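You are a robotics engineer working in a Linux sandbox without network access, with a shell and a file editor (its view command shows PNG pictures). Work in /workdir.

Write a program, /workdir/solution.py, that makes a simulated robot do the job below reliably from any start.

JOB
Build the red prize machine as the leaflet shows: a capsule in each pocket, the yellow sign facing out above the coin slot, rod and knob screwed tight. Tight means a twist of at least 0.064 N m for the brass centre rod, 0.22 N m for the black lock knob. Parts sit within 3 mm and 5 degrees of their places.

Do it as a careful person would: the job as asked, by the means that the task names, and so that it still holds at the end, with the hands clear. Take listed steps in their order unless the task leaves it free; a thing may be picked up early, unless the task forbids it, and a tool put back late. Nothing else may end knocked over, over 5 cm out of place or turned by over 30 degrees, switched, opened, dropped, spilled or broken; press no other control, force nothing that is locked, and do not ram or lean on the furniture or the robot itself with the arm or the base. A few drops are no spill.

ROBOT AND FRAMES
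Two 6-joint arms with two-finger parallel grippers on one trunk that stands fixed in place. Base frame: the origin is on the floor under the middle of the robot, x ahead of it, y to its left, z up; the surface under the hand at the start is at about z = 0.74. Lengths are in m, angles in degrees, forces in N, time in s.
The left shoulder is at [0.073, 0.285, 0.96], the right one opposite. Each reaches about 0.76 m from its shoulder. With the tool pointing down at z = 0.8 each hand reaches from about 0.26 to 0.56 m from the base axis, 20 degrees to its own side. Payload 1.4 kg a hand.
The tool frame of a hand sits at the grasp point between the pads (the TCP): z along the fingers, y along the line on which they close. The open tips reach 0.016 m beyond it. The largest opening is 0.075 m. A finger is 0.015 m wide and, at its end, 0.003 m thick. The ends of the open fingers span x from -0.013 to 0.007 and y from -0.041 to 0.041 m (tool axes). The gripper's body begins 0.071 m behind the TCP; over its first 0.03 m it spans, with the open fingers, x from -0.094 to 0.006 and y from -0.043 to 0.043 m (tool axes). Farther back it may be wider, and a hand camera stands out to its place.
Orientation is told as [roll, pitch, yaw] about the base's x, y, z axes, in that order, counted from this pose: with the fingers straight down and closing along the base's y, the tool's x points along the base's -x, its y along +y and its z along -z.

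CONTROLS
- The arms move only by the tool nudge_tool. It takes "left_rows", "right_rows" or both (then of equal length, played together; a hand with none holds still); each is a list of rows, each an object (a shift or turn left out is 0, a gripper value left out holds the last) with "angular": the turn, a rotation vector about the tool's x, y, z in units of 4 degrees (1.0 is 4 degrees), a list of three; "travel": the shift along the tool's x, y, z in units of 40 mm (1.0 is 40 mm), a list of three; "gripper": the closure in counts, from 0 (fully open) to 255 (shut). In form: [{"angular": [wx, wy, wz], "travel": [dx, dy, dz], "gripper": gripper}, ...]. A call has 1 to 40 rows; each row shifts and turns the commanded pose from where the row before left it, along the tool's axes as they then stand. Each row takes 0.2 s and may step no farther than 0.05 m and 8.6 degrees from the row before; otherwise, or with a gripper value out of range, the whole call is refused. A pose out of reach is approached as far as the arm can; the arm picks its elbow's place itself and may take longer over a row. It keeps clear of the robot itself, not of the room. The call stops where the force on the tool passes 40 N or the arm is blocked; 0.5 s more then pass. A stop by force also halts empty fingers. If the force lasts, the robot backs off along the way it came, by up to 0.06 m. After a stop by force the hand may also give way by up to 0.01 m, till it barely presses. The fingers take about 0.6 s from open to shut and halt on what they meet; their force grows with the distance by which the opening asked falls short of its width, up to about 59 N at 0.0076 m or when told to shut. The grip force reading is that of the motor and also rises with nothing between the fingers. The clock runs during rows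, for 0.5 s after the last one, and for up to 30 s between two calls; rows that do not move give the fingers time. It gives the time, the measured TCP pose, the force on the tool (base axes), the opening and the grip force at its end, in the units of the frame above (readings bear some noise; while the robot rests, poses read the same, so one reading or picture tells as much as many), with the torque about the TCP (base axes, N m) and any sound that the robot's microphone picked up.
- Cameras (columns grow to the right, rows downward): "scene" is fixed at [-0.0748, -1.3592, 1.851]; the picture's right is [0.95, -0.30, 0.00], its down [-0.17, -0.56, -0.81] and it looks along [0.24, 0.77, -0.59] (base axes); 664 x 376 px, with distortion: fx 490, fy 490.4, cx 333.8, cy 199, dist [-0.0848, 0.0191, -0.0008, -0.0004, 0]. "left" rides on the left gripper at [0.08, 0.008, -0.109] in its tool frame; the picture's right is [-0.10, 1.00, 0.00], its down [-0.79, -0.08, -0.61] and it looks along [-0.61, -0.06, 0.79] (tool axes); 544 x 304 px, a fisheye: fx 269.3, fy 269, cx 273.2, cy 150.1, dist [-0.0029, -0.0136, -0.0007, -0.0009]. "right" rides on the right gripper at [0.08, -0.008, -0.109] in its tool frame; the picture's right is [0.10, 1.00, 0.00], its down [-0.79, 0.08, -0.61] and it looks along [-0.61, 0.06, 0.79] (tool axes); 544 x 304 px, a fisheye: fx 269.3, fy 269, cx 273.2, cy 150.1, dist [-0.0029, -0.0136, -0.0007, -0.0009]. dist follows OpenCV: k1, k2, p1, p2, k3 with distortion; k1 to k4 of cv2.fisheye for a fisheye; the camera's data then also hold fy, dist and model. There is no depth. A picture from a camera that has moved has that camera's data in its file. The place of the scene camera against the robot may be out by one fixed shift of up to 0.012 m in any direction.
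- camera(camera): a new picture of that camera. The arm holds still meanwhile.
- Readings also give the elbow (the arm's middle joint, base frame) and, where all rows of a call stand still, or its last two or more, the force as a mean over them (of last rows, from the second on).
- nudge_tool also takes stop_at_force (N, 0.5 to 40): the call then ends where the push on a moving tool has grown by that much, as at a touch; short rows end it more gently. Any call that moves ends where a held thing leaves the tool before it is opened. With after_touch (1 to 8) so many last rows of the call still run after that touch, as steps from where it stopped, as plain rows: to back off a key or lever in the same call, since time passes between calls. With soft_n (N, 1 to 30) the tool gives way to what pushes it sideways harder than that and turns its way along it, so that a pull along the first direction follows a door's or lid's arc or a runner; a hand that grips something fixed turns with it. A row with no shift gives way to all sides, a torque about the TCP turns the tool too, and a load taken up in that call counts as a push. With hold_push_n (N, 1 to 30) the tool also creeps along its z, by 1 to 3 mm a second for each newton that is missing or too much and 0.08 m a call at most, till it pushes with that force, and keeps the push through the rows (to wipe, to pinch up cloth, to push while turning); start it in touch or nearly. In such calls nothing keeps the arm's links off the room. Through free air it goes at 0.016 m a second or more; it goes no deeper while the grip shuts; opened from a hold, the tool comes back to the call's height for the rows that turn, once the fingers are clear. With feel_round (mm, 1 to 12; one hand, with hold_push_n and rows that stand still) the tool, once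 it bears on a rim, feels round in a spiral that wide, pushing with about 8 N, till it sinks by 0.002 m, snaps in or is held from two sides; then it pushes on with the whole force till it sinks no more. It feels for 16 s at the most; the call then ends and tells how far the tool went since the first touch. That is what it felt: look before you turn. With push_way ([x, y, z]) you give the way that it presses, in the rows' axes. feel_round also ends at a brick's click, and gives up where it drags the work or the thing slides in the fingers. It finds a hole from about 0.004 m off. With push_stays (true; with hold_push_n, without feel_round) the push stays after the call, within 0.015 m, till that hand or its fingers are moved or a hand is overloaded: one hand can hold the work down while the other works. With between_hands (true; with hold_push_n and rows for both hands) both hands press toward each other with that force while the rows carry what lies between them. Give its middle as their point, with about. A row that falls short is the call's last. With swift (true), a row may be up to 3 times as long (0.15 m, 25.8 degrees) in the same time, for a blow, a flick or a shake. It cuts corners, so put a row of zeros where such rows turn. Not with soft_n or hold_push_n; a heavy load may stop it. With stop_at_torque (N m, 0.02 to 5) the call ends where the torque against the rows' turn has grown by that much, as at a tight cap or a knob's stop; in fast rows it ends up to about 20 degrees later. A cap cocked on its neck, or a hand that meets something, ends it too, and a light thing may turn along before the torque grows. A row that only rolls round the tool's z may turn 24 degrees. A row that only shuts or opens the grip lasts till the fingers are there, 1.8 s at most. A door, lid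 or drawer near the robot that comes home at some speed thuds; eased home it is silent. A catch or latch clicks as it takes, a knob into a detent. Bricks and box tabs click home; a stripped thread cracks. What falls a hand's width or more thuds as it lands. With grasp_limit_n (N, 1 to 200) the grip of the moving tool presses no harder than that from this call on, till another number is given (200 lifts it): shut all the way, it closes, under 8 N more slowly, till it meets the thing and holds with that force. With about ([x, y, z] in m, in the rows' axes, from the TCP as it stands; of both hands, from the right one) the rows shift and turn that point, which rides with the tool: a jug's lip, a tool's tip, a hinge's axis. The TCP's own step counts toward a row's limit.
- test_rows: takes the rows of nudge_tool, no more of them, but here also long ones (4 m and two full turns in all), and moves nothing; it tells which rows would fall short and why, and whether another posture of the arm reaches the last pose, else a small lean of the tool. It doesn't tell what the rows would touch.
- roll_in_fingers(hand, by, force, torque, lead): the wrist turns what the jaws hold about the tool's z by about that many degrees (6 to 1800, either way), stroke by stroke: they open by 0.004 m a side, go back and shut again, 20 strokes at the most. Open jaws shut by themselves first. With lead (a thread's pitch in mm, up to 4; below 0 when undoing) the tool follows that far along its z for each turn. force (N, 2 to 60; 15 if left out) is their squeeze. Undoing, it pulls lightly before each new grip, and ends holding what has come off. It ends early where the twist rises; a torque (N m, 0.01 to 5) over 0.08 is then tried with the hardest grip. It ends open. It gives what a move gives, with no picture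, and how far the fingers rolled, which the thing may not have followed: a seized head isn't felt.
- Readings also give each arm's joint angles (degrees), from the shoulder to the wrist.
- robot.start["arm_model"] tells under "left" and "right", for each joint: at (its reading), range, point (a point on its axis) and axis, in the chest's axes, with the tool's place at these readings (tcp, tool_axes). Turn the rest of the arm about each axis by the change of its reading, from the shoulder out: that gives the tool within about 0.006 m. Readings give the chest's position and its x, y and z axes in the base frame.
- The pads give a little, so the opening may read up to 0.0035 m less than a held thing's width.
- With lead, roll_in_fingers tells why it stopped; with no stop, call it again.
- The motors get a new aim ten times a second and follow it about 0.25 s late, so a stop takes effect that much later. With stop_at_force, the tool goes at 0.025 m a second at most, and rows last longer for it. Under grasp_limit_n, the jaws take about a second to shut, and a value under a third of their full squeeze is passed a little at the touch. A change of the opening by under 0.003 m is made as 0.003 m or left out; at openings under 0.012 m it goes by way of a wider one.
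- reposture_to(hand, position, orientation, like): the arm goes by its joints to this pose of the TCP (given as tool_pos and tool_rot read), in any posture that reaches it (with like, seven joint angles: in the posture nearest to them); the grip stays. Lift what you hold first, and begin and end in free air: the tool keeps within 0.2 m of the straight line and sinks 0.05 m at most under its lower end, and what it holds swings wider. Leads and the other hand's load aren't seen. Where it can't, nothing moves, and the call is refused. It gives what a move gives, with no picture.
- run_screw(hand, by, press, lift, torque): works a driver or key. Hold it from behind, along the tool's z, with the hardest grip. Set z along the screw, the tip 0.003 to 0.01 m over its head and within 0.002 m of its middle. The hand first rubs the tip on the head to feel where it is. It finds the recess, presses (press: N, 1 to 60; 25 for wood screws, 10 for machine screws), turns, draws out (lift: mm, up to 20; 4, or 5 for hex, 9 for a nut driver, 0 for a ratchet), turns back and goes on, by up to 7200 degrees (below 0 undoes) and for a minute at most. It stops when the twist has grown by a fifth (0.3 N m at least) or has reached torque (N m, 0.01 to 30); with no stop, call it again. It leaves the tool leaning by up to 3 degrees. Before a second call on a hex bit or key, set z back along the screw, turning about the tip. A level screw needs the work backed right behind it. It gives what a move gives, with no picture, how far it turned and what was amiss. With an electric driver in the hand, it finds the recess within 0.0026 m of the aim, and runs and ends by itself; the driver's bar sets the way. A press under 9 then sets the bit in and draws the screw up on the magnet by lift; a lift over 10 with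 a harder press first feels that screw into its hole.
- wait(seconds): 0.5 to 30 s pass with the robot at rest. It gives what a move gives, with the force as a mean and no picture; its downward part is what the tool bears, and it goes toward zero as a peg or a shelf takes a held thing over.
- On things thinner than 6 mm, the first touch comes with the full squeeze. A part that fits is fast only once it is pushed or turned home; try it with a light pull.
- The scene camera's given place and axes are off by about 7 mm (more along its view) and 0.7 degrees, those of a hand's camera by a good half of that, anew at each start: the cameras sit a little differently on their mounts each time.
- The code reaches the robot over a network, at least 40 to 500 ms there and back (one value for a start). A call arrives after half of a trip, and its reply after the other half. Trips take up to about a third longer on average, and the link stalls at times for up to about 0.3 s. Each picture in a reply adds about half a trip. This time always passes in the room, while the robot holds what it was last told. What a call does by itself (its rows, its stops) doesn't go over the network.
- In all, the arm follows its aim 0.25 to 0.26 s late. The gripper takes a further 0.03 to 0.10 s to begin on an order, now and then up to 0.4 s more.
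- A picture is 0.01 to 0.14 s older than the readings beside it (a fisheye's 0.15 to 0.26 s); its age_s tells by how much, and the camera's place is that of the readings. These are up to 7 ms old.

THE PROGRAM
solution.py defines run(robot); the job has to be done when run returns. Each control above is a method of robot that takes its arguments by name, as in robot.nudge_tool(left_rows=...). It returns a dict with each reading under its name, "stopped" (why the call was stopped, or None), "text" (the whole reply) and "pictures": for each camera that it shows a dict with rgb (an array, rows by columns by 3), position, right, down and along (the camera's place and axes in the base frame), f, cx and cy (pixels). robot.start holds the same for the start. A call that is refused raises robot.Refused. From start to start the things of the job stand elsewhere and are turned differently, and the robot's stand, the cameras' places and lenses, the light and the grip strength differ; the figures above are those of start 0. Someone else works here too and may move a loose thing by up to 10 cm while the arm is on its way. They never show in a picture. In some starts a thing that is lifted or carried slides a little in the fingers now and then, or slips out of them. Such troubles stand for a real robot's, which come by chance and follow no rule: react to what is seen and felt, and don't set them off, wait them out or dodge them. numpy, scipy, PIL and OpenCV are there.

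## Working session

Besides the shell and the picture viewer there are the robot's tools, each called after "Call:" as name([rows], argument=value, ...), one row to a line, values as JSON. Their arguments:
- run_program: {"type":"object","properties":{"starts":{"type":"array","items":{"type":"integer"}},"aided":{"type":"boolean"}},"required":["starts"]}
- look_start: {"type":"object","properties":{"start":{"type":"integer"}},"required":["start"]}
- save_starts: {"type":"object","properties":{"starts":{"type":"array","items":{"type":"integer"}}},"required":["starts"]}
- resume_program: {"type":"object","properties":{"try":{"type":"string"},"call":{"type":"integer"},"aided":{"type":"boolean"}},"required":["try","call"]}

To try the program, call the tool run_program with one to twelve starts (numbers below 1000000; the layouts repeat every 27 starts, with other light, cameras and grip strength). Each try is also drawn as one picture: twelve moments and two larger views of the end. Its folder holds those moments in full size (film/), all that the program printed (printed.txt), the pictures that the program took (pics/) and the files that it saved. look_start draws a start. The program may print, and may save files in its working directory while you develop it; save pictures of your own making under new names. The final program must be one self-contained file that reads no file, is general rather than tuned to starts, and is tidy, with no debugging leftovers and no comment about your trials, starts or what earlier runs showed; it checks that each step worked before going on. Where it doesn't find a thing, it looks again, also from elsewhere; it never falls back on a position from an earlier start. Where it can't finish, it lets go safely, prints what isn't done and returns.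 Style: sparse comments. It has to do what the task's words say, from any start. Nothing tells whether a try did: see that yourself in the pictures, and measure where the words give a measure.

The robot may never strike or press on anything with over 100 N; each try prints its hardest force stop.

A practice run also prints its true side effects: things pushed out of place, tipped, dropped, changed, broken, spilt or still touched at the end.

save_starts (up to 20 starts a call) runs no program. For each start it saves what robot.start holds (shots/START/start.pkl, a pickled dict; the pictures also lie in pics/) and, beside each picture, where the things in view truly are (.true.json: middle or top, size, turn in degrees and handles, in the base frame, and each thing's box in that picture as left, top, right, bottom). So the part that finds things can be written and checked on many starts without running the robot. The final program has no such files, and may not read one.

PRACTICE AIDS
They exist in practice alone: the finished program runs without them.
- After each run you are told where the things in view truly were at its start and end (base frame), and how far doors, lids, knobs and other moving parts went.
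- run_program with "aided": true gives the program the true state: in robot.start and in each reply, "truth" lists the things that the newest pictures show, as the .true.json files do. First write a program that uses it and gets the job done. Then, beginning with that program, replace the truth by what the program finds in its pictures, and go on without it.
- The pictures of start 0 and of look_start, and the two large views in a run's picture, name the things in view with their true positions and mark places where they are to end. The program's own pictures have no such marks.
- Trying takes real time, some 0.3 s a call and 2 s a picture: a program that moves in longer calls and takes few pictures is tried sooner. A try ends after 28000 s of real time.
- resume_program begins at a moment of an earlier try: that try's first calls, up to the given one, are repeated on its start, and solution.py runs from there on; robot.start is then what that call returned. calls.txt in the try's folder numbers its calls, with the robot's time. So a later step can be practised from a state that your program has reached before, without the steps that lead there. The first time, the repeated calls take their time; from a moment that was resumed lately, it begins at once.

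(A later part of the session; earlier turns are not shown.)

Call:
run_program(starts=[120,108,110,115,119,121,125,129,113,116,118,124], aided=true)

```text
start 120: the program ran to its end; ended at 2037 s after 895 calls; force stops 0; side effects: none; picture: runs/034_start120/film.png
truly, at the start (base frame, m): prize machine base middle [0.703, -0.099, 0.791], turned 89.0 degrees; pocket wheel middle [0.49, -0.103, 0.758], turned -31.0 degrees; yellow capsule middle [0.508, 0.186, 0.76], turned -78.0 degrees; yellow capsule middle [0.518, 0.14, 0.76], turned -78.0 degrees; yellow capsule middle [0.528, 0.094, 0.76], turned -78.0 degrees; yellow capsule middle [0.538, 0.048, 0.76], turned -78.0 degrees; corner post middle [0.487, -0.227, 0.807], turned -99.0 degrees; corner post middle [0.481, -0.262, 0.807], turned -99.0 degrees; corner post middle [0.475, -0.298, 0.807], turned -99.0 degrees; corner post middle [0.47, -0.334, 0.807], turned -99.0 degrees; sign pane middle [0.664, -0.292, 0.795], turned -85.0 degrees; plain pane middle [0.7, -0.289, 0.795], turned -85.0 degrees; plain pane middle [0.736, -0.286, 0.795], turned -85.0 degrees; plain pane middle [0.772, -0.283, 0.795], turned -85.0 degrees; prize machine lid middle [0.699, 0.236, 0.754], turned -31.0 degrees; brass centre rod middle [0.464, -0.369, 0.811], turned -99.0 degrees
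truly, at the end (base frame, m): prize machine base middle [0.514, -0.116, 0.791], turned 79.0 degrees; pocket wheel middle [0.503, -0.114, 0.85], turned -11.0 degrees; yellow capsule middle [0.498, -0.144, 0.848], turned -72.0 degrees; yellow capsule middle [0.474, -0.107, 0.848], turned -132.0 degrees; yellow capsule middle [0.509, -0.086, 0.848], turned -41.0 degrees; yellow capsule middle [0.532, -0.12, 0.848], turned -130.0 degrees; corner post middle [0.436, -0.158, 0.87], turned -101.0 degrees; corner post middle [0.459, -0.047, 0.87], turned -101.0 degrees; corner post middle [0.548, -0.181, 0.87], turned -11.0 degrees; corner post middle [0.571, -0.069, 0.87], turned 169.0 degrees; sign pane middle [0.61, -0.402, 0.795], turned -3.0 degrees; plain pane middle [0.612, -0.366, 0.795], turned -3.0 degrees; plain pane middle [0.615, -0.33, 0.795], turned -3.0 degrees; plain pane middle [0.616, -0.302, 0.795], turned -3.0 degrees; prize machine lid middle [0.699, 0.236, 0.754], turned -31.0 degrees; brass centre rod middle [0.504, -0.114, 0.901], turned -112.0 degrees
<run_path>.Trouble: no hold on the pane brings it to its place

start 108: the program ran to its end; ended at 3148 s after 1501 calls; force stops 0; side effects: pm knob is still touched; picture: runs/034_start108/film.png
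truly, at the start (base frame, m): prize machine base middle [0.36, -0.057, 0.791], turned -20.0 degrees; pocket wheel middle [0.53, 0.053, 0.758], turned -73.0 degrees; yellow capsule middle [0.265, 0.257, 0.76], turned -61.0 degrees; yellow capsule middle [0.288, 0.216, 0.76], turned -61.0 degrees; yellow capsule middle [0.311, 0.175, 0.76], turned -61.0 degrees; yellow capsule middle [0.334, 0.134, 0.76], turned -61.0 degrees; corner post middle [0.311, -0.196, 0.807], turned -90.0 degrees; corner post middle [0.311, -0.232, 0.807], turned -90.0 degrees; corner post middle [0.311, -0.268, 0.807], turned -90.0 degrees; corner post middle [0.311, -0.304, 0.807], turned -90.0 degrees; sign pane middle [0.523, -0.191, 0.795], turned -118.0 degrees; plain pane middle [0.554, -0.208, 0.795], turned -118.0 degrees; plain pane middle [0.586, -0.225, 0.795], turned -118.0 degrees; plain pane middle [0.618, -0.242, 0.795], turned -118.0 degrees; prize machine lid middle [0.504, 0.358, 0.754], turned -21.0 degrees; brass centre rod middle [0.311, -0.34, 0.811], turned -90.0 degrees
truly, at the end (base frame, m): prize machine base middle [0.31, -0.036, 0.791], turned -90.0 degrees; pocket wheel middle [0.321, -0.036, 0.85], turned 180.0 degrees; yellow capsule middle [0.322, -0.007, 0.848], turned -88.0 degrees; yellow capsule middle [0.292, -0.037, 0.848], turned -58.0 degrees; yellow capsule middle [0.321, -0.066, 0.848], turned 179.0 degrees; yellow capsule middle [0.351, -0.037, 0.848], turned -118.0 degrees; corner post middle [0.263, -0.093, 0.87], turned -90.0 degrees; corner post middle [0.264, 0.021, 0.87], turned 90.0 degrees; corner post middle [0.377, -0.094, 0.87], turned 0.0 degrees; corner post middle [0.378, 0.02, 0.87], turned 0.0 degrees; sign pane middle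 [0.264, -0.036, 0.882], turned -90.0 degrees; plain pane middle [0.321, 0.021, 0.882], turned 179.0 degrees; plain pane middle [0.377, -0.037, 0.882], turned -90.0 degrees; plain pane middle [0.32, -0.093, 0.882], turned 180.0 degrees; prize machine lid middle [0.321, -0.037, 0.94], turned -91.0 degrees; brass centre rod middle [0.321, -0.036, 0.901], turned 49.0 degrees
<run_path>.Trouble: the knob does not go in

start 110: the program ran to its end; ended at 2728 s after 1045 calls; force stops 0; side effects: none; picture: runs/034_start110/film.png
truly, at the start (base frame, m): prize machine base middle [0.442, -0.053, 0.791], turned 57.0 degrees; pocket wheel middle [0.571, 0.172, 0.758], turned -122.0 degrees; yellow capsule middle [0.429, 0.267, 0.76], turned -90.0 degrees; yellow capsule middle [0.429, 0.22, 0.76], turned -90.0 degrees; yellow capsule middle [0.429, 0.173, 0.76], turned -90.0 degrees; yellow capsule middle [0.429, 0.126, 0.76], turned -90.0 degrees; corner post middle [0.421, -0.246, 0.807], turned -76.0 degrees; corner post middle [0.43, -0.281, 0.807], turned -76.0 degrees; corner post middle [0.439, -0.316, 0.807], turned -76.0 degrees; corner post middle [0.448, -0.351, 0.807], turned -76.0 degrees; sign pane middle [0.611, -0.263, 0.795], turned -69.0 degrees; plain pane middle [0.645, -0.251, 0.795], turned -69.0 degrees; plain pane middle [0.678, -0.238, 0.795], turned -69.0 degrees; plain pane middle [0.712, -0.225, 0.795], turned -69.0 degrees; prize machine lid middle [0.61, 0.367, 0.754], turned 116.0 degrees; brass centre rod middle [0.457, -0.386, 0.811], turned -76.0 degrees
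truly, at the end (base frame, m): prize machine base middle [0.43, -0.081, 0.791], turned 78.0 degrees; pocket wheel middle [0.419, -0.079, 0.85], turned 168.0 degrees; yellow capsule middle [0.414, -0.108, 0.848], turned 132.0 degrees; yellow capsule middle [0.447, -0.084, 0.848], turned 167.0 degrees; yellow capsule middle [0.424, -0.05, 0.848], turned -102.0 degrees; yellow capsule middle [0.39, -0.072, 0.848], turned -162.0 degrees; corner post middle [0.351, -0.122, 0.87], turned -12.0 degrees; corner post middle [0.375, -0.011, 0.87], turned 78.0 degrees; corner post middle [0.463, -0.146, 0.87], turned -12.0 degrees; corner post middle [0.486, -0.035, 0.87], turned -12.0 degrees; sign pane middle [0.475, -0.09, 0.882], turned 78.0 degrees; plain pane middle [0.43, -0.022, 0.882], turned -12.0 degrees; plain pane middle [0.363, -0.067, 0.882], turned 78.0 degrees; plain pane middle [0.406, -0.134, 0.882], turned -12.0 degrees; prize machine lid middle [0.419, -0.079, 0.94], turned 78.0 degrees; brass centre rod middle [0.419, -0.079, 0.901], turned 84.0 degrees
[ck clear_away call 1045 t=2728 cpu=75]

start 115: the program ran to its end; ended at 2248 s after 897 calls; force stops 0; side effects: none; picture: runs/034_start115/film.png
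truly, at the start (base frame, m): prize machine base middle [0.438, 0.042, 0.791], turned -172.0 degrees; pocket wheel middle [0.661, 0.088, 0.758], turned -82.0 degrees; yellow capsule middle [0.465, 0.349, 0.76], turned -110.0 degrees; yellow capsule middle [0.45, 0.304, 0.76], turned -110.0 degrees; yellow capsule middle [0.434, 0.26, 0.76], turned -110.0 degrees; yellow capsule middle [0.418, 0.216, 0.76], turned -110.0 degrees; corner post middle [0.356, -0.106, 0.807], turned -91.0 degrees; corner post middle [0.355, -0.142, 0.807], turned -91.0 degrees; corner post middle [0.354, -0.178, 0.807], turned -91.0 degrees; corner post middle [0.354, -0.214, 0.807], turned -91.0 degrees; sign pane middle [0.47, -0.144, 0.795], turned -117.0 degrees; plain pane middle [0.502, -0.161, 0.795], turned -117.0 degrees; plain pane middle [0.534, -0.177, 0.795], turned -117.0 degrees; plain pane middle [0.566, -0.194, 0.795], turned -117.0 degrees; prize machine lid middle [0.613, 0.34, 0.754], turned 161.0 degrees; brass centre rod middle [0.353, -0.25, 0.811], turned -91.0 degrees
truly, at the end (base frame, m): prize machine base middle [0.387, 0.016, 0.791], turned 178.0 degrees; pocket wheel middle [0.387, 0.005, 0.85], turned 178.0 degrees; yellow capsule middle [0.388, 0.033, 0.848], turned -122.0 degrees; yellow capsule middle [0.358, 0.005, 0.848], turned -123.0 degrees; yellow capsule middle [0.386, -0.025, 0.848], turned -121.0 degrees; yellow capsule middle [0.417, 0.004, 0.848], turned -124.0 degrees; corner post middle [0.328, -0.05, 0.87], turned -92.0 degrees; corner post middle [0.442, -0.054, 0.87], turned 178.0 degrees; corner post middle [0.332, 0.064, 0.87], turned 88.0 degrees; corner post middle [0.446, 0.06, 0.87], turned -92.0 degrees; sign pane middle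 [0.389, 0.063, 0.882], turned 178.0 degrees; plain pane middle [0.444, 0.003, 0.882], turned -92.0 degrees; plain pane middle [0.385, -0.051, 0.882], turned 178.0 degrees; plain pane middle [0.33, 0.007, 0.882], turned -92.0 degrees; prize machine lid middle [0.387, 0.005, 0.94], turned 88.0 degrees; brass centre rod middle [0.387, 0.005, 0.901], turned 92.0 degrees
[ck clear_away call 897 t=2248 cpu=94]

start 119: the program ran to its end; ended at 2557 s after 1013 calls; force stops 0; side effects: none; picture: runs/034_start119/film.png
truly, at the start (base frame, m): prize machine base middle [0.633, -0.095, 0.791], turned 179.0 degrees; pocket wheel middle [0.431, -0.067, 0.758], turned -107.0 degrees; yellow capsule middle [0.452, 0.246, 0.76], turned -92.0 degrees; yellow capsule middle [0.45, 0.199, 0.76], turned -92.0 degrees; yellow capsule middle [0.448, 0.152, 0.76], turned -92.0 degrees; yellow capsule middle [0.447, 0.105, 0.76], turned -92.0 degrees; corner post middle [0.344, -0.202, 0.807], turned -64.0 degrees; corner post middle [0.36, -0.234, 0.807], turned -64.0 degrees; corner post middle [0.376, -0.267, 0.807], turned -64.0 degrees; corner post middle [0.392, -0.299, 0.807], turned -64.0 degrees; sign pane middle [0.596, -0.287, 0.795], turned -94.0 degrees; plain pane middle [0.632, -0.289, 0.795], turned -94.0 degrees; plain pane middle [0.667, -0.292, 0.795], turned -94.0 degrees; plain pane middle [0.703, -0.294, 0.795], turned -94.0 degrees; prize machine lid middle [0.602, 0.11, 0.754], turned 151.0 degrees; brass centre rod middle [0.407, -0.331, 0.811], turned -64.0 degrees
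truly, at the end (base frame, m): prize machine base middle [0.403, -0.055, 0.791], turned 168.0 degrees; pocket wheel middle [0.401, -0.066, 0.85], turned 168.0 degrees; yellow capsule middle [0.43, -0.073, 0.848], turned 167.0 degrees; yellow capsule middle [0.395, -0.096, 0.848], turned -71.0 degrees; yellow capsule middle [0.407, -0.038, 0.848], turned -102.0 degrees; yellow capsule middle [0.373, -0.06, 0.848], turned -133.0 degrees; corner post middle [0.333, -0.11, 0.87], turned -12.0 degrees; corner post middle [0.445, -0.134, 0.87], turned -12.0 degrees; corner post middle [0.357, 0.002, 0.87], turned 78.0 degrees; corner post middle [0.469, -0.022, 0.87], turned 78.0 degrees; sign pane middle [0.413, -0.011, 0.882], turned 168.0 degrees; plain pane middle [0.456, -0.078, 0.882], turned -102.0 degrees; plain pane middle [0.389, -0.121, 0.882], turned 168.0 degrees; plain pane middle [0.345, -0.054, 0.882], turned -102.0 degrees; prize machine lid middle [0.401, -0.065, 0.94], turned 78.0 degrees; brass centre rod middle [0.401, -0.066, 0.901], turned 82.0 degrees
[ck clear_away call 1013 t=2556 cpu=86]

start 121: the program ran to its end; ended at 2776 s after 1098 calls; force stops 0; side effects: none; picture: runs/034_start121/film.png
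truly, at the start (base frame, m): prize machine base middle [0.564, -0.097, 0.791], turned 86.0 degrees; pocket wheel middle [0.588, 0.111, 0.758], turned 147.0 degrees; yellow capsule middle [0.389, 0.192, 0.76], turned -61.0 degrees; yellow capsule middle [0.412, 0.151, 0.76], turned -61.0 degrees; yellow capsule middle [0.434, 0.11, 0.76], turned -61.0 degrees; yellow capsule middle [0.457, 0.069, 0.76], turned -61.0 degrees; corner post middle [0.46, -0.234, 0.807], turned -90.0 degrees; corner post middle [0.46, -0.27, 0.807], turned -90.0 degrees; corner post middle [0.46, -0.306, 0.807], turned -90.0 degrees; corner post middle [0.46, -0.342, 0.807], turned -90.0 degrees; sign pane middle [0.649, -0.301, 0.795], turned -70.0 degrees; plain pane middle [0.683, -0.289, 0.795], turned -70.0 degrees; plain pane middle [0.717, -0.277, 0.795], turned -70.0 degrees; plain pane middle [0.751, -0.265, 0.795], turned -70.0 degrees; prize machine lid middle [0.494, 0.402, 0.754], turned 87.0 degrees; brass centre rod middle [0.459, -0.378, 0.811], turned -90.0 degrees
truly, at the end (base frame, m): prize machine base middle [0.429, -0.099, 0.791], turned 85.0 degrees; pocket wheel middle [0.418, -0.098, 0.85], turned 86.0 degrees; yellow capsule middle [0.389, -0.097, 0.848], turned -125.0 degrees; yellow capsule middle [0.416, -0.128, 0.848], turned 175.0 degrees; yellow capsule middle [0.419, -0.068, 0.848], turned -2.0 degrees; yellow capsule middle [0.447, -0.101, 0.848], turned -124.0 degrees; corner post middle [0.357, -0.151, 0.87], turned -94.0 degrees; corner post middle [0.366, -0.037, 0.87], turned -95.0 degrees; corner post middle [0.47, -0.16, 0.87], turned -4.0 degrees; corner post middle [0.479, -0.046, 0.87], turned -4.0 degrees; sign pane middle [0.475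, -0.103, 0.882], turned 85.0 degrees; plain pane middle [0.361, -0.094, 0.882], turned 85.0 degrees; plain pane middle [0.414, -0.155, 0.882], turned -5.0 degrees; plain pane middle [0.423, -0.042, 0.882], turned -4.0 degrees; prize machine lid middle [0.418, -0.098, 0.94], turned -4.0 degrees; brass centre rod middle [0.418, -0.098, 0.901], turned 62.0 degrees
[ck clear_away call 1098 t=2776 cpu=78]

start 125: the program ran to its end; ended at 153 s after 82 calls; force stops 0; side effects: none; picture: runs/034_start125/film.png
truly, at the start (base frame, m): prize machine base middle [0.441, -0.103, 0.791], turned 166.0 degrees; pocket wheel middle [0.539, 0.079, 0.758], turned -32.0 degrees; yellow capsule middle [0.397, 0.206, 0.76], turned -81.0 degrees; yellow capsule middle [0.404, 0.16, 0.76], turned -81.0 degrees; yellow capsule middle [0.411, 0.114, 0.76], turned -81.0 degrees; yellow capsule middle [0.418, 0.067, 0.76], turned -81.0 degrees; corner post middle [0.408, -0.304, 0.807], turned -78.0 degrees; corner post middle [0.416, -0.339, 0.807], turned -78.0 degrees; corner post middle [0.423, -0.374, 0.807], turned -78.0 degrees; corner post middle [0.431, -0.41, 0.807], turned -78.0 degrees; sign pane middle [0.602, -0.276, 0.795], turned -93.0 degrees; plain pane middle [0.638, -0.278, 0.795], turned -93.0 degrees; plain pane middle [0.674, -0.28, 0.795], turned -93.0 degrees; plain pane middle [0.71, -0.282, 0.795], turned -93.0 degrees; prize machine lid middle [0.597, 0.285, 0.754], turned -107.0 degrees; brass centre rod middle [0.438, -0.445, 0.811], turned -78.0 degrees
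truly, at the end (base frame, m): prize machine base middle [0.441, -0.103, 0.791], turned 166.0 degrees; pocket wheel middle [0.539, 0.079, 0.758], turned -32.0 degrees; yellow capsule middle [0.397, 0.206, 0.76], turned -81.0 degrees; yellow capsule middle [0.404, 0.16, 0.76], turned -81.0 degrees; yellow capsule middle [0.411, 0.114, 0.76], turned -81.0 degrees; yellow capsule middle [0.418, 0.067, 0.76], turned -81.0 degrees; corner post middle [0.408, -0.304, 0.807], turned -78.0 degrees; corner post middle [0.416, -0.339, 0.807], turned -78.0 degrees; corner post middle [0.423, -0.374, 0.807], turned -78.0 degrees; corner post middle [0.431, -0.41, 0.807], turned -78.0 degrees; sign pane middle [0.602, -0.276, 0.795], turned -93.0 degrees; plain pane middle [0.638, -0.278, 0.795], turned -93.0 degrees; plain pane middle [0.674, -0.28, 0.795], turned -93.0 degrees; plain pane middle [0.71, -0.282, 0.795], turned -93.0 degrees; prize machine lid middle [0.597, 0.285, 0.754], turned -107.0 degrees; brass centre rod middle [0.438, -0.445, 0.811], turned -78.0 degrees
<run_path>.Trouble: the knob is not to be seen

start 129: the program ran to its end; ended at 2644 s after 1092 calls; force stops 0; side effects: none; picture: runs/034_start129/film.png
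truly, at the start (base frame, m): prize machine base middle [0.53, 0.026, 0.791], turned -172.0 degrees; pocket wheel middle [0.529, 0.202, 0.758], turned 44.0 degrees; yellow capsule middle [0.305, 0.232, 0.76], turned -70.0 degrees; yellow capsule middle [0.322, 0.188, 0.76], turned -70.0 degrees; yellow capsule middle [0.338, 0.144, 0.76], turned -70.0 degrees; yellow capsule middle [0.354, 0.1, 0.76], turned -70.0 degrees; corner post middle [0.294, -0.014, 0.807], turned -55.0 degrees; corner post middle [0.314, -0.044, 0.807], turned -55.0 degrees; corner post middle [0.335, -0.073, 0.807], turned -55.0 degrees; corner post middle [0.355, -0.103, 0.807], turned -55.0 degrees; sign pane middle [0.475, -0.225, 0.795], turned -76.0 degrees; plain pane middle [0.51, -0.217, 0.795], turned -76.0 degrees; plain pane middle [0.545, -0.208, 0.795], turned -76.0 degrees; plain pane middle [0.58, -0.2, 0.795], turned -76.0 degrees; prize machine lid middle [0.501, 0.482, 0.754], turned -148.0 degrees; brass centre rod middle [0.376, -0.132, 0.811], turned -55.0 degrees
truly, at the end (base frame, m): prize machine base middle [0.492, -0.029, 0.791], turned 168.0 degrees; pocket wheel middle [0.49, -0.04, 0.85], turned -12.0 degrees; yellow capsule middle [0.518, -0.045, 0.848], turned -161.0 degrees; yellow capsule middle [0.496, -0.01, 0.848], turned -72.0 degrees; yellow capsule middle [0.484, -0.069, 0.848], turned -41.0 degrees; yellow capsule middle [0.461, -0.034, 0.848], turned -103.0 degrees; corner post middle [0.422, -0.084, 0.87], turned -102.0 degrees; corner post middle [0.446, 0.028, 0.87], turned -12.0 degrees; corner post middle [0.534, -0.108, 0.87], turned 168.0 degrees; corner post middle [0.558, 0.004, 0.87], turned -12.0 degrees; sign pane middle [0.502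, 0.016, 0.882], turned 168.0 degrees; plain pane middle [0.546, -0.052, 0.882], turned -102.0 degrees; plain pane middle [0.434, -0.028, 0.882], turned -102.0 degrees; plain pane middle [0.478, -0.095, 0.882], turned 168.0 degrees; prize machine lid middle [0.491, -0.04, 0.94], turned 78.0 degrees; brass centre rod middle [0.49, -0.04, 0.901], turned -97.0 degrees
[ck clear_away call 1092 t=2644 cpu=70]

start 113: the program ran to its end; ended at 2957 s after 1065 calls; force stops 0; side effects: none; picture: runs/034_start113/film.png
truly, at the start (base frame, m): prize machine base middle [0.598, -0.115, 0.791], turned 72.0 degrees; pocket wheel middle [0.38, -0.096, 0.758], turned 18.0 degrees; yellow capsule middle [0.471, 0.166, 0.76], turned -77.0 degrees; yellow capsule middle [0.482, 0.12, 0.76], turned -77.0 degrees; yellow capsule middle [0.492, 0.074, 0.76], turned -77.0 degrees; yellow capsule middle [0.503, 0.028, 0.76], turned -77.0 degrees; corner post middle [0.427, -0.203, 0.807], turned -98.0 degrees; corner post middle [0.422, -0.239, 0.807], turned -98.0 degrees; corner post middle [0.418, -0.275, 0.807], turned -98.0 degrees; corner post middle [0.413, -0.31, 0.807], turned -98.0 degrees; sign pane middle [0.626, -0.355, 0.795], turned -82.0 degrees; plain pane middle [0.662, -0.35, 0.795], turned -82.0 degrees; plain pane middle [0.697, -0.345, 0.795], turned -82.0 degrees; plain pane middle [0.733, -0.34, 0.795], turned -82.0 degrees; prize machine lid middle [0.627, 0.099, 0.754], turned 179.0 degrees; brass centre rod middle [0.408, -0.346, 0.811], turned -98.0 degrees
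truly, at the end (base frame, m): prize machine base middle [0.413, -0.089, 0.791], turned 81.0 degrees; pocket wheel middle [0.402, -0.087, 0.85], turned 81.0 degrees; yellow capsule middle [0.398, -0.118, 0.848], turned 169.0 degrees; yellow capsule middle [0.43, -0.092, 0.848], turned -160.0 degrees; yellow capsule middle [0.406, -0.059, 0.848], turned -69.0 degrees; yellow capsule middle [0.372, -0.083, 0.848], turned -99.0 degrees; corner post middle [0.336, -0.135, 0.87], turned -99.0 degrees; corner post middle [0.354, -0.022, 0.87], turned -99.0 degrees; corner post middle [0.449, -0.153, 0.87], turned -9.0 degrees; corner post middle [0.467, -0.04, 0.87], turned -9.0 degrees; sign pane middle [0.458, -0.097, 0.882], turned 81.0 degrees; plain pane middle [0.411, -0.031, 0.882], turned -9.0 degrees; plain pane middle [0.345, -0.079, 0.882], turned 81.0 degrees; plain pane middle [0.393, -0.144, 0.882], turned -9.0 degrees; prize machine lid middle [0.402, -0.087, 0.94], turned 171.0 degrees; brass centre rod middle [0.402, -0.088, 0.901], turned 58.0 degrees
[ck clear_away call 1065 t=2957 cpu=82]

start 116: the program ran to its end; ended at 2629 s after 1134 calls; force stops 0; side effects: none; picture: runs/034_start116/film.png
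truly, at the start (base frame, m): prize machine base middle [0.605, 0.077, 0.791], turned 83.0 degrees; pocket wheel middle [0.436, 0.127, 0.758], turned -81.0 degrees; yellow capsule middle [0.448, 0.38, 0.76], turned -85.0 degrees; yellow capsule middle [0.452, 0.333, 0.76], turned -85.0 degrees; yellow capsule middle [0.456, 0.286, 0.76], turned -85.0 degrees; yellow capsule middle [0.461, 0.239, 0.76], turned -85.0 degrees; corner post middle [0.433, -0.144, 0.807], turned -88.0 degrees; corner post middle [0.434, -0.18, 0.807], turned -88.0 degrees; corner post middle [0.436, -0.216, 0.807], turned -88.0 degrees; corner post middle [0.437, -0.252, 0.807], turned -88.0 degrees; sign pane middle [0.645, -0.154, 0.795], turned -58.0 degrees; plain pane middle [0.675, -0.135, 0.795], turned -58.0 degrees; plain pane middle [0.706, -0.116, 0.795], turned -58.0 degrees; plain pane middle [0.737, -0.098, 0.795], turned -58.0 degrees; prize machine lid middle [0.619, 0.289, 0.754], turned -108.0 degrees; brass centre rod middle [0.438, -0.288, 0.811], turned -88.0 degrees
truly, at the end (base frame, m): prize machine base middle [0.423, -0.023, 0.791], turned 94.0 degrees; pocket wheel middle [0.411, -0.023, 0.85], turned -86.0 degrees; yellow capsule middle [0.414, -0.053, 0.848], turned -86.0 degrees; yellow capsule middle [0.442, -0.022, 0.848], turned 154.0 degrees; yellow capsule middle [0.382, -0.025, 0.848], turned -146.0 degrees; yellow capsule middle [0.409, 0.005, 0.848], turned -87.0 degrees; corner post middle [0.359, -0.084, 0.87], turned -86.0 degrees; corner post middle [0.351, 0.029, 0.87], turned 94.0 degrees; corner post middle [0.472, -0.076, 0.87], turned 4.0 degrees; corner post middle [0.465, 0.037, 0.87], turned -176.0 degrees; sign pane middle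 [0.469, -0.019, 0.882], turned 94.0 degrees; plain pane middle [0.408, 0.034, 0.882], turned 4.0 degrees; plain pane middle [0.355, -0.027, 0.882], turned 94.0 degrees; plain pane middle [0.415, -0.08, 0.882], turned 4.0 degrees; prize machine lid middle [0.412, -0.023, 0.94], turned -176.0 degrees; brass centre rod middle [0.412, -0.024, 0.901], turned 71.0 degrees
[ck clear_away call 1134 t=2629 cpu=90]

start 118: the program ran to its end; ended at 2772 s after 1077 calls; force stops 0; side effects: none; picture: runs/034_start118/film.png
truly, at the start (base frame, m): prize machine base middle [0.607, 0.015, 0.791], turned -171.0 degrees; pocket wheel middle [0.343, 0.174, 0.758], turned -81.0 degrees; yellow capsule middle [0.446, 0.194, 0.76], turned -89.0 degrees; yellow capsule middle [0.447, 0.147, 0.76], turned -89.0 degrees; yellow capsule middle [0.447, 0.1, 0.76], turned -89.0 degrees; yellow capsule middle [0.448, 0.053, 0.76], turned -89.0 degrees; corner post middle [0.396, -0.17, 0.807], turned -100.0 degrees; corner post middle [0.39, -0.205, 0.807], turned -100.0 degrees; corner post middle [0.384, -0.241, 0.807], turned -100.0 degrees; corner post middle [0.378, -0.276, 0.807], turned -100.0 degrees; sign pane middle [0.608, -0.161, 0.795], turned -107.0 degrees; plain pane middle [0.643, -0.172, 0.795], turned -107.0 degrees; plain pane middle [0.677, -0.183, 0.795], turned -107.0 degrees; plain pane middle [0.711, -0.193, 0.795], turned -107.0 degrees; prize machine lid middle [0.6, 0.307, 0.754], turned 176.0 degrees; brass centre rod middle [0.372, -0.312, 0.811], turned -100.0 degrees
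truly, at the end (base frame, m): prize machine base middle [0.376, -0.05, 0.791], turned -102.0 degrees; pocket wheel middle [0.387, -0.052, 0.85], turned 168.0 degrees; yellow capsule middle [0.416, -0.058, 0.848], turned 169.0 degrees; yellow capsule middle [0.392, -0.023, 0.848], turned -103.0 degrees; yellow capsule middle [0.359, -0.046, 0.848], turned -137.0 degrees; yellow capsule middle [0.38, -0.081, 0.848], turned -73.0 degrees; corner post middle [0.319, -0.096, 0.87], turned -12.0 degrees; corner post middle [0.431, -0.12, 0.87], turned -102.0 degrees; corner post middle [0.344, 0.016, 0.87], turned -102.0 degrees; corner post middle [0.455, -0.009, 0.87], turned -102.0 degrees; sign pane middle [0.332, -0.04, 0.882], turned -103.0 degrees; plain pane middle [0.375, -0.108, 0.882], turned 168.0 degrees; plain pane middle [0.4, 0.003, 0.882], turned 167.0 degrees; plain pane middle [0.443, -0.064, 0.882], turned -102.0 degrees; prize machine lid middle [0.387, -0.053, 0.94], turned 78.0 degrees; brass centre rod middle [0.387, -0.052, 0.901], turned 54.0 degrees
[ck clear_away call 1077 t=2772 cpu=99]

start 124: the program ran to its end; ended at 2358 s after 936 calls; force stops 0; side effects: none; picture: runs/034_start124/film.png
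truly, at the start (base frame, m): prize machine base middle [0.497, -0.112, 0.791], turned -83.0 degrees; pocket wheel middle [0.448, 0.123, 0.758], turned 32.0 degrees; yellow capsule middle [0.282, 0.155, 0.76], turned -107.0 degrees; yellow capsule middle [0.268, 0.11, 0.76], turned -107.0 degrees; yellow capsule middle [0.254, 0.065, 0.76], turned -107.0 degrees; yellow capsule middle [0.24, 0.02, 0.76], turned -107.0 degrees; corner post middle [0.35, -0.154, 0.807], turned -117.0 degrees; corner post middle [0.333, -0.186, 0.807], turned -117.0 degrees; corner post middle [0.317, -0.218, 0.807], turned -117.0 degrees; corner post middle [0.3, -0.25, 0.807], turned -117.0 degrees; sign pane middle [0.512, -0.31, 0.795], turned -73.0 degrees; plain pane middle [0.546, -0.3, 0.795], turned -73.0 degrees; plain pane middle [0.581, -0.289, 0.795], turned -73.0 degrees; plain pane middle [0.615, -0.279, 0.795], turned -73.0 degrees; prize machine lid middle [0.495, 0.288, 0.754], turned -84.0 degrees; brass centre rod middle [0.284, -0.282, 0.811], turned -117.0 degrees
truly, at the end (base frame, m): prize machine base middle [0.388, -0.03, 0.791], turned 87.0 degrees; pocket wheel middle [0.377, -0.029, 0.85], turned -3.0 degrees; yellow capsule middle [0.347, -0.027, 0.848], turned -123.0 degrees; yellow capsule middle [0.374, -0.058, 0.848], turned -124.0 degrees; yellow capsule middle [0.407, -0.03, 0.848], turned -122.0 degrees; yellow capsule middle [0.379, 0.001, 0.848], turned -123.0 degrees; corner post middle [0.316, -0.083, 0.87], turned -93.0 degrees; corner post middle [0.323, 0.031, 0.87], turned -93.0 degrees; corner post middle [0.43, -0.089, 0.87], turned 177.0 degrees; corner post middle [0.437, 0.024, 0.87], turned -93.0 degrees; sign pane middle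 [0.434, -0.033, 0.882], turned 86.0 degrees; plain pane middle [0.38, 0.028, 0.882], turned -4.0 degrees; plain pane middle [0.32, -0.026, 0.882], turned 87.0 degrees; plain pane middle [0.373, -0.086, 0.882], turned -3.0 degrees; prize machine lid middle [0.377, -0.029, 0.94], turned 177.0 degrees; brass centre rod middle [0.377, -0.029, 0.901], turned 54.0 degrees
[ck clear_away call 936 t=2358 cpu=101]
```

```bash
cd /workdir; for d in runs/034_*; do echo "$d: $(grep -h 'trouble\|regrip\|left the tool' $d/log.txt | sed 's/nudge_tool stopped in row//' | cut -c1-70 | tr '\n' '|' | cut -c1-420)"; done; echo; cut -c1-140 runs/034_start125/log.txt | head -40; ls runs/034_start125/pics | grep png | tr '\n' ' '
```

```text
runs/034_start108:   #767  5 (right hand): the held thing left the tool|#768 trouble the knob slipped out of the fingers|#941 trouble the knob does not go in|#1118 trouble the knob does not go in|#1324 trouble the knob does not go in|#1501 trouble the knob does not go in|
runs/034_start110: #83 regrip|#984 trouble the knob does not come tight|
runs/034_start113: #105 regrip|
runs/034_start115: #82 regrip|
runs/034_start116: #98 regrip|#126 regrip|
runs/034_start118: #93 regrip|#108 regrip|#144 regrip|#163 regrip|
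runs/034_start119: #109 regrip|
runs/034_start120: #95 regrip|#110 regrip|#125 regrip|#144 regrip|#715 trouble no hold on the pane brings it to its place|#761 trouble no hold on the pane brings it to its place|#781 trouble no hold on the pane brings it to its place|#891 trouble no hold on the pane brings it to its place|#895 trouble no hold on the pane brings it to its place|
runs/034_start121: #76 regrip|
runs/034_start124: #85 regrip|
runs/034_start125: 
runs/034_start129: #82 regrip|

#54 spot lid 0.93/256 0.91/219 0.93/258 0.92/255
#54 spot wheel 0.92/278 0.98/205 0.99/257 0.94/277
#54 spot knob 0.31/33 0.30/30 0.42/18 0.33/33
#54 spot capsule tray 0.62/404 0.65/408 0.84/372 0.68/430
#54 spot post rack 0.85/584 0.90/731 0.76/561 0.70/476
#54 spot pane rack 0.92/158 0.75/167 0.69/151 0.77/148
#68 spot knob 0.45/36 0.11/11 0.29/30 0.09/9
#68 spot knob 0.30/22 0.26/21 0.29/23 0.35/25
#82 spot knob 0.41/36 0.11/11 0.29/31 0.16/17
#82 spot knob 0.26/20 0.26/22 0.30/22 0.27/23
Traceback (most recent call last):
  File "solution.py", line 2448, in steps
    getattr(rig, k)(); checkpoint(rig, spy, k)
    ~~~~~~~~~~~~~~~^^
  File "solution.py", line 2273, in prepare
    self.survey()
    ~~~~~~~~~~~^^
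  File "solution.py", line 1414, in survey
    views = self.search(things, views, LOOKOUTS)
  File "solution.py", line 1406, in search
    raise Trouble(f"the {things[0].name} is not to be seen")
<run_path>.Trouble: the knob is not to be seen
000_left.png 000_right.png 000_scene.png 004_right.png 006_right.png 008_right.png 011_right.png 013_right.png 017_right.png 020_right.png 022_right.png 025_right.png 027_right.png 030_right.png 034_left.png 036_left.png 039_left.png 041_left.png 044_left.png 046_left.png 049_left.png 052_left.png 054_left.png 057_left.png 059_left.png 063_right.png 066_right.png 068_right.png 072_left.png 074_left.png 077_left.png 079_left.png 083_right.png 085_right.png 089_left.png 091_left.png 094_left.png 097_right.png 099_right.png 102_right.png 
```

```bash
cd /workdir && cat src/c_wfind.py; awk '/ck lid/{f=1} f' runs/034_start108/log.txt | cut -c1-130 | head -50
```

```text
# ---------------------------------------------------------------- searching pictures

GREY, SHADOW, WHITE, DARK, BLACK, RED, WOOD, YELLOW, GOLD, BLUE = range(10)
PALETTE = np.array([(1, 1, 1), (0.68, 0.68, 0.68), (1.38, 1.36, 1.33), (0.42, 0.42, 0.4), (0.17, 0.17, 0.17),
                    (1.35, 0.52, 0.47), (1.03, 0.83, 0.58), (1.42, 1.17, 0.68), (0.76, 0.54, 0.08), (0.27, 0.52, 0.68)])


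def redness(rgb):
    r, g, b = np.moveaxis(rgb, -1, 0)
    return np.clip(((r - np.maximum(g, b)) / (r + 25) - 0.22) / 0.15, 0, 1) * (g - b < 0.45 * (r - b))


def blueness(rgb):
    r, _, b = np.moveaxis(rgb, -1, 0)
    return np.clip(((b - r) / (b + 25) - 0.2) / 0.15, 0, 1)


def yellowness(rgb):
    _, g, b = np.moveaxis(rgb, -1, 0)
    return np.clip(((g - b) / (g + 25) - 0.2) / 0.15, 0, 1)


def table_grid(step, x=(0.18, 0.86), y=(-0.62, 0.62)):
    xs, ys = np.meshgrid(np.arange(*x, step), np.arange(*y, step), indexing="ij")
    return np.stack([xs, ys, np.full(xs.shape, TABLE)], -1)


def hues(view):
    """Each pixel's share in each colour of the palette, judged against the table's grey."""
    def tones(rgb):
        total = rgb.sum(-1) + 0.3
        return np.stack([0.8 * np.log(total), 6 * (rgb[..., 0] - rgb[..., 1]) / total,
                         6 * (rgb[..., 1] - rgb[..., 2]) / total], -1).astype(np.float32)

    if view.hues is None:
        uv = view.project(table_grid(0.015, (0.36, 0.68), (-0.48, 0.48)).reshape(1, -1, 3))
        plain = view.colours(uv)[view.shows(uv)]
        plain = plain[np.ptp(plain, axis=1) < 0.25 * plain.max(1)]
        grey = np.percentile(plain, 60, axis=0) if len(plain) > 20 else np.full(3, 165.0)
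        known = tones(PALETTE)
        nearness = (tones(view.image / grey) @ known.T - (known ** 2).sum(1) / 2) / 0.12 ** 2
        shares = np.exp(nearness - nearness.max(-1, keepdims=True))
        view.hues = (255 * shares / shares.sum(-1, keepdims=True)).astype(np.uint8)
    return view.hues


def red_boxes(view, half, height, spots):
    """Poses, best first, at which a box on one of the spots fills a red patch of the picture."""
    red = np.where(view.blind, 0.4, redness(view.image)).astype(np.float32)
    tops = view.project(spots + UP * height)
    spots = spots[view.shows(tops) & (view.colours(tops[None], cv2.blur(red, (15, 15)))[0] > 0.5)]
    corners = np.array(list(itertools.product((-half, 0, half), (-half, 0, half), (0, height))))
    scored = []
    for spot, angle in itertools.product(spots, np.arange(0, 90, 6) * DEG):
        pose = yawed(angle, spot)
        uv = view.project(apply(pose, corners))
        low = np.maximum(uv.min(0).astype(int), 0)
        patch = red[low[1]:int(uv[:, 1].max()) + 1:2, low[0]:int(uv[:, 0].max()) + 1:2]
        mask = cv2.fillConvexPoly(np.zeros(patch.shape, np.uint8), cv2.convexHull(((uv - low) * 4).astype(np.int32)), 1, shift=3)
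        scored.append((float((patch[mask > 0] - 0.4).sum()), pose))
    best = []
    for score, pose in sorted(scored, key=lambda entry: -entry[0]):
        if score > 50 and all(np.linalg.norm(pose[:3, 3] - other[:3, 3]) > 0.08 for other in best):
            best.append(pose)
    return best


class Pattern:
    """How a thing looks from above: groups of level points that have, or lack, some colours."""
    STEP = 0.003

    def __init__(self, period, *groups):
        self.angles = np.arange(0, period, 3) * DEG
        self.groups = [(colours, weight, np.array(points)[:, :3]) for colours, weight, points in groups]

    def search(self, views, count=4):
        """The best scores over the table, each with its pose."""
        grid = table_grid(self.STEP)
        rows, cols = grid.shape[:2]
        pad, maps = 45, {}
        for colours, _, points in self.groups:
            if (colours, points[0, 2]) not in maps:
                maps[colours, points[0, 2]] = np.pad(self.level(views, grid + UP * points[0, 2], colours), pad)
        best, turn = np.zeros((2, rows, cols), np.float32)
        for angle in self.angles:
            score = np.zeros_like(best)
            for colours, weight, points in self.groups:
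                cells = (apply(yawed(angle), points)[:, :2] / self.STEP).round().astype(int) + pad
                level = maps[colours, points[0, 2]]
                score += sum(level[i:i + rows, j:j + cols] for i, j in cells) * (weight / len(cells))
            turn[score > best] = angle
            best = np.maximum(best, score)
        found = []
        for _ in range(count):
            cell = np.unravel_index(best.argmax(), best.shape)
            found.append((float(best[cell]), yawed(float(turn[cell]), grid[cell])))
            best[np.linalg.norm(grid - grid[cell], axis=-1) < 0.025] = 0
        return found

    @staticmethod
    def level(views, points, colours):
        """How much of these colours the views show at the points, near and steep views counting most."""
        total, weights = 0.0, 0.5
        for view in views:
            uv, rays = view.project(points), view.eye - points
            squares = (rays ** 2).sum(-1)
            weight = view.shows(uv) * np.maximum(rays[..., 2] / np.sqrt(squares) - 0.3, 0) / squares ** 2 / 4
            total = total + weight * view.colours(uv, hues(view)[..., list(colours)].sum(-1, dtype=np.float32) / 255)
            weights = weights + weight
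        return (total / weights).astype(np.float32)
[ck lid call 750 t=1778 cpu=89]
#753 confirm knob 0.08/8
#757 spot knob 0.84/86 0.84/85
#759 confirm knob 0.91/96
#759 fetch knob right tilt 20
#762 confirm knob 0.87/88
  #767 nudge_tool stopped in row 5 (right hand): the held thing left the tool
#768 trouble the knob slipped out of the fingers
#770 confirm knob 0.14/14
#774 spot knob 0.85/91 0.84/87
#776 confirm knob 0.65/68
#776 fetch knob right tilt 30
#779 confirm knob 0.68/66
#789 slip 16(-4) -28(8)
#789 hover knob 0.68/38 0.78/16 -1.6 -2.3 37.6 2.4 4.4 0.0
#794 hover knob 0.63/36 0.91/16 -0.4 -0.1 9.9 -0.1 -0.1 -0.2
#795 low 0.9 -0.3 -0.2 8.0 -0.6 -0.2 -0.2
#796 low -3.1 -0.0 -0.4 7.9 -1.0 -0.3 -0.2
#800 slip 18(0) 13(0)
#800 hover knob 0.67/37 0.86/18 -0.4 0.5 31.7 -0.2 -0.2 -0.1
#804 hover knob 0.61/34 0.92/17 -0.6 0.2 9.0 -0.2 -0.1 -0.2
#805 low 0.0 0.2 -0.3 7.7 -0.8 -0.4 0.1
#806 low -4.0 0.3 -0.8 7.4 -0.9 -0.4 -0.1
#812 slip 17(-1) 5(1)
#812 hover knob 0.64/36 0.90/15 -1.1 -0.6 32.8 -0.4 0.0 -0.1
#819 hover knob 0.67/36 0.79/10 0.1 0.3 8.3 -0.2 -0.2 -0.0
#820 low -0.7 1.1 0.2 8.5 -0.6 -0.3 -0.2
#824 slip 17(0) 13(1)
#824 hover knob 0.67/37 0.91/16 0.4 -1.0 33.4 -0.1 -0.2 -0.3
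#828 hover knob 0.62/34 0.59/8 -0.4 0.5 9.9 -0.1 0.0 -0.0
#829 low 0.9 0.3 0.4 7.8 -0.4 -0.2 -0.1
#830 low -3.1 -0.1 0.2 7.6 -1.1 -0.3 -0.2
#836 slip 12(-0) 9(-0)
#836 hover knob 0.61/34 0.79/13 -2.4 4.1 32.6 0.4 0.7 -0.1
#842 hover knob 0.64/34 0.91/14 0.8 0.3 10.1 -0.1 -0.1 0.0
#845 hover knob 0.62/34 0.78/14 0.0 -0.2 9.8 -0.2 -0.1 -0.0
#846 low 0.8 -0.6 -1.0 8.4 -1.2 -0.2 -0.2
#847 low -3.2 0.6 -1.0 8.4 -1.5 -0.5 -0.1
#851 slip 14(0) 10(1)
#851 hover knob 0.63/35 0.82/13 -1.9 0.6 33.2 -0.4 0.2 -0.3
#856 hover knob 0.64/36 0.82/13 0.2 -0.1 10.2 -0.2 -0.2 -0.1
#857 low 1.2 -0.2 -1.3 8.6 -0.9 -0.2 -0.2
#858 low -3.0 0.3 -1.4 8.5 -0.9 -0.2 -0.1
#864 slip 12(-1) 7(-0)
#864 hover knob 0.64/36 0.67/14 2.4 -0.3 33.6 -0.5 -0.3 -0.2
#869 hover knob 0.60/34 0.77/14 0.1 -0.4 9.5 -0.1 0.0 0.0
#870 low 0.5 1.1 -1.1 8.4 -0.6 -0.1 -0.1
#871 low -3.5 1.3 -1.1 8.3 -1.6 -0.6 -0.1
#875 slip 14(-0) 9(0)
#875 hover knob 0.62/35 0.76/16 -2.9 -1.2 33.2 0.1 -0.0 -0.1
```

```bash
cd /workdir/runs/034_start108 && cat ../../dev/mont.py; python3 - <<'E'
import cv2,numpy as np
def crop(f,half=110):
    im=cv2.imread(f); out=[]
    for k in range(im.shape[1]//1088):
        s=im[:,k*1088:(k+1)*1088]; out.append(s)
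    return out
ims=[cv2.resize(x,(680,380)) for f in ('f0762_confirm.jpg','f0776_confirm.jpg','f0779_confirm.jpg','f0770_confirm.jpg','f0794_hover.jpg') for x in crop(f)]
cv2.imwrite('/tmp/a.png',np.vstack([np.hstack(ims[i:i+2]) for i in (0,2,4)]))
E
```

```text
import sys,cv2,numpy as np
def mont(files,out,cols=2,scale=1.8,crop=None):
    ims=[]
    for f in files:
        im=cv2.imread(f) if isinstance(f,str) else f
        if crop: im=im[crop[1]:crop[3],crop[0]:crop[2]]
        im=cv2.resize(im,None,fx=scale,fy=scale,interpolation=cv2.INTER_CUBIC)
        if isinstance(f,str): cv2.putText(im,f.split('/')[-1][:-4],(3,14),0,.5,(0,255,255),1)
        ims.append(im)
    H=max(i.shape[0] for i in ims);W=max(i.shape[1] for i in ims)
    ims=[cv2.copyMakeBorder(i,0,H-i.shape[0],0,W-i.shape[1],0) for i in ims]
    while len(ims)%cols: ims.append(np.zeros_like(ims[0]))
    cv2.imwrite(out,np.vstack([np.hstack(ims[i:i+cols]) for i in range(0,len(ims),cols)]))
if __name__=='__main__':
    mont(sys.argv[4:],sys.argv[1],int(sys.argv[2]),float(sys.argv[3]))
```

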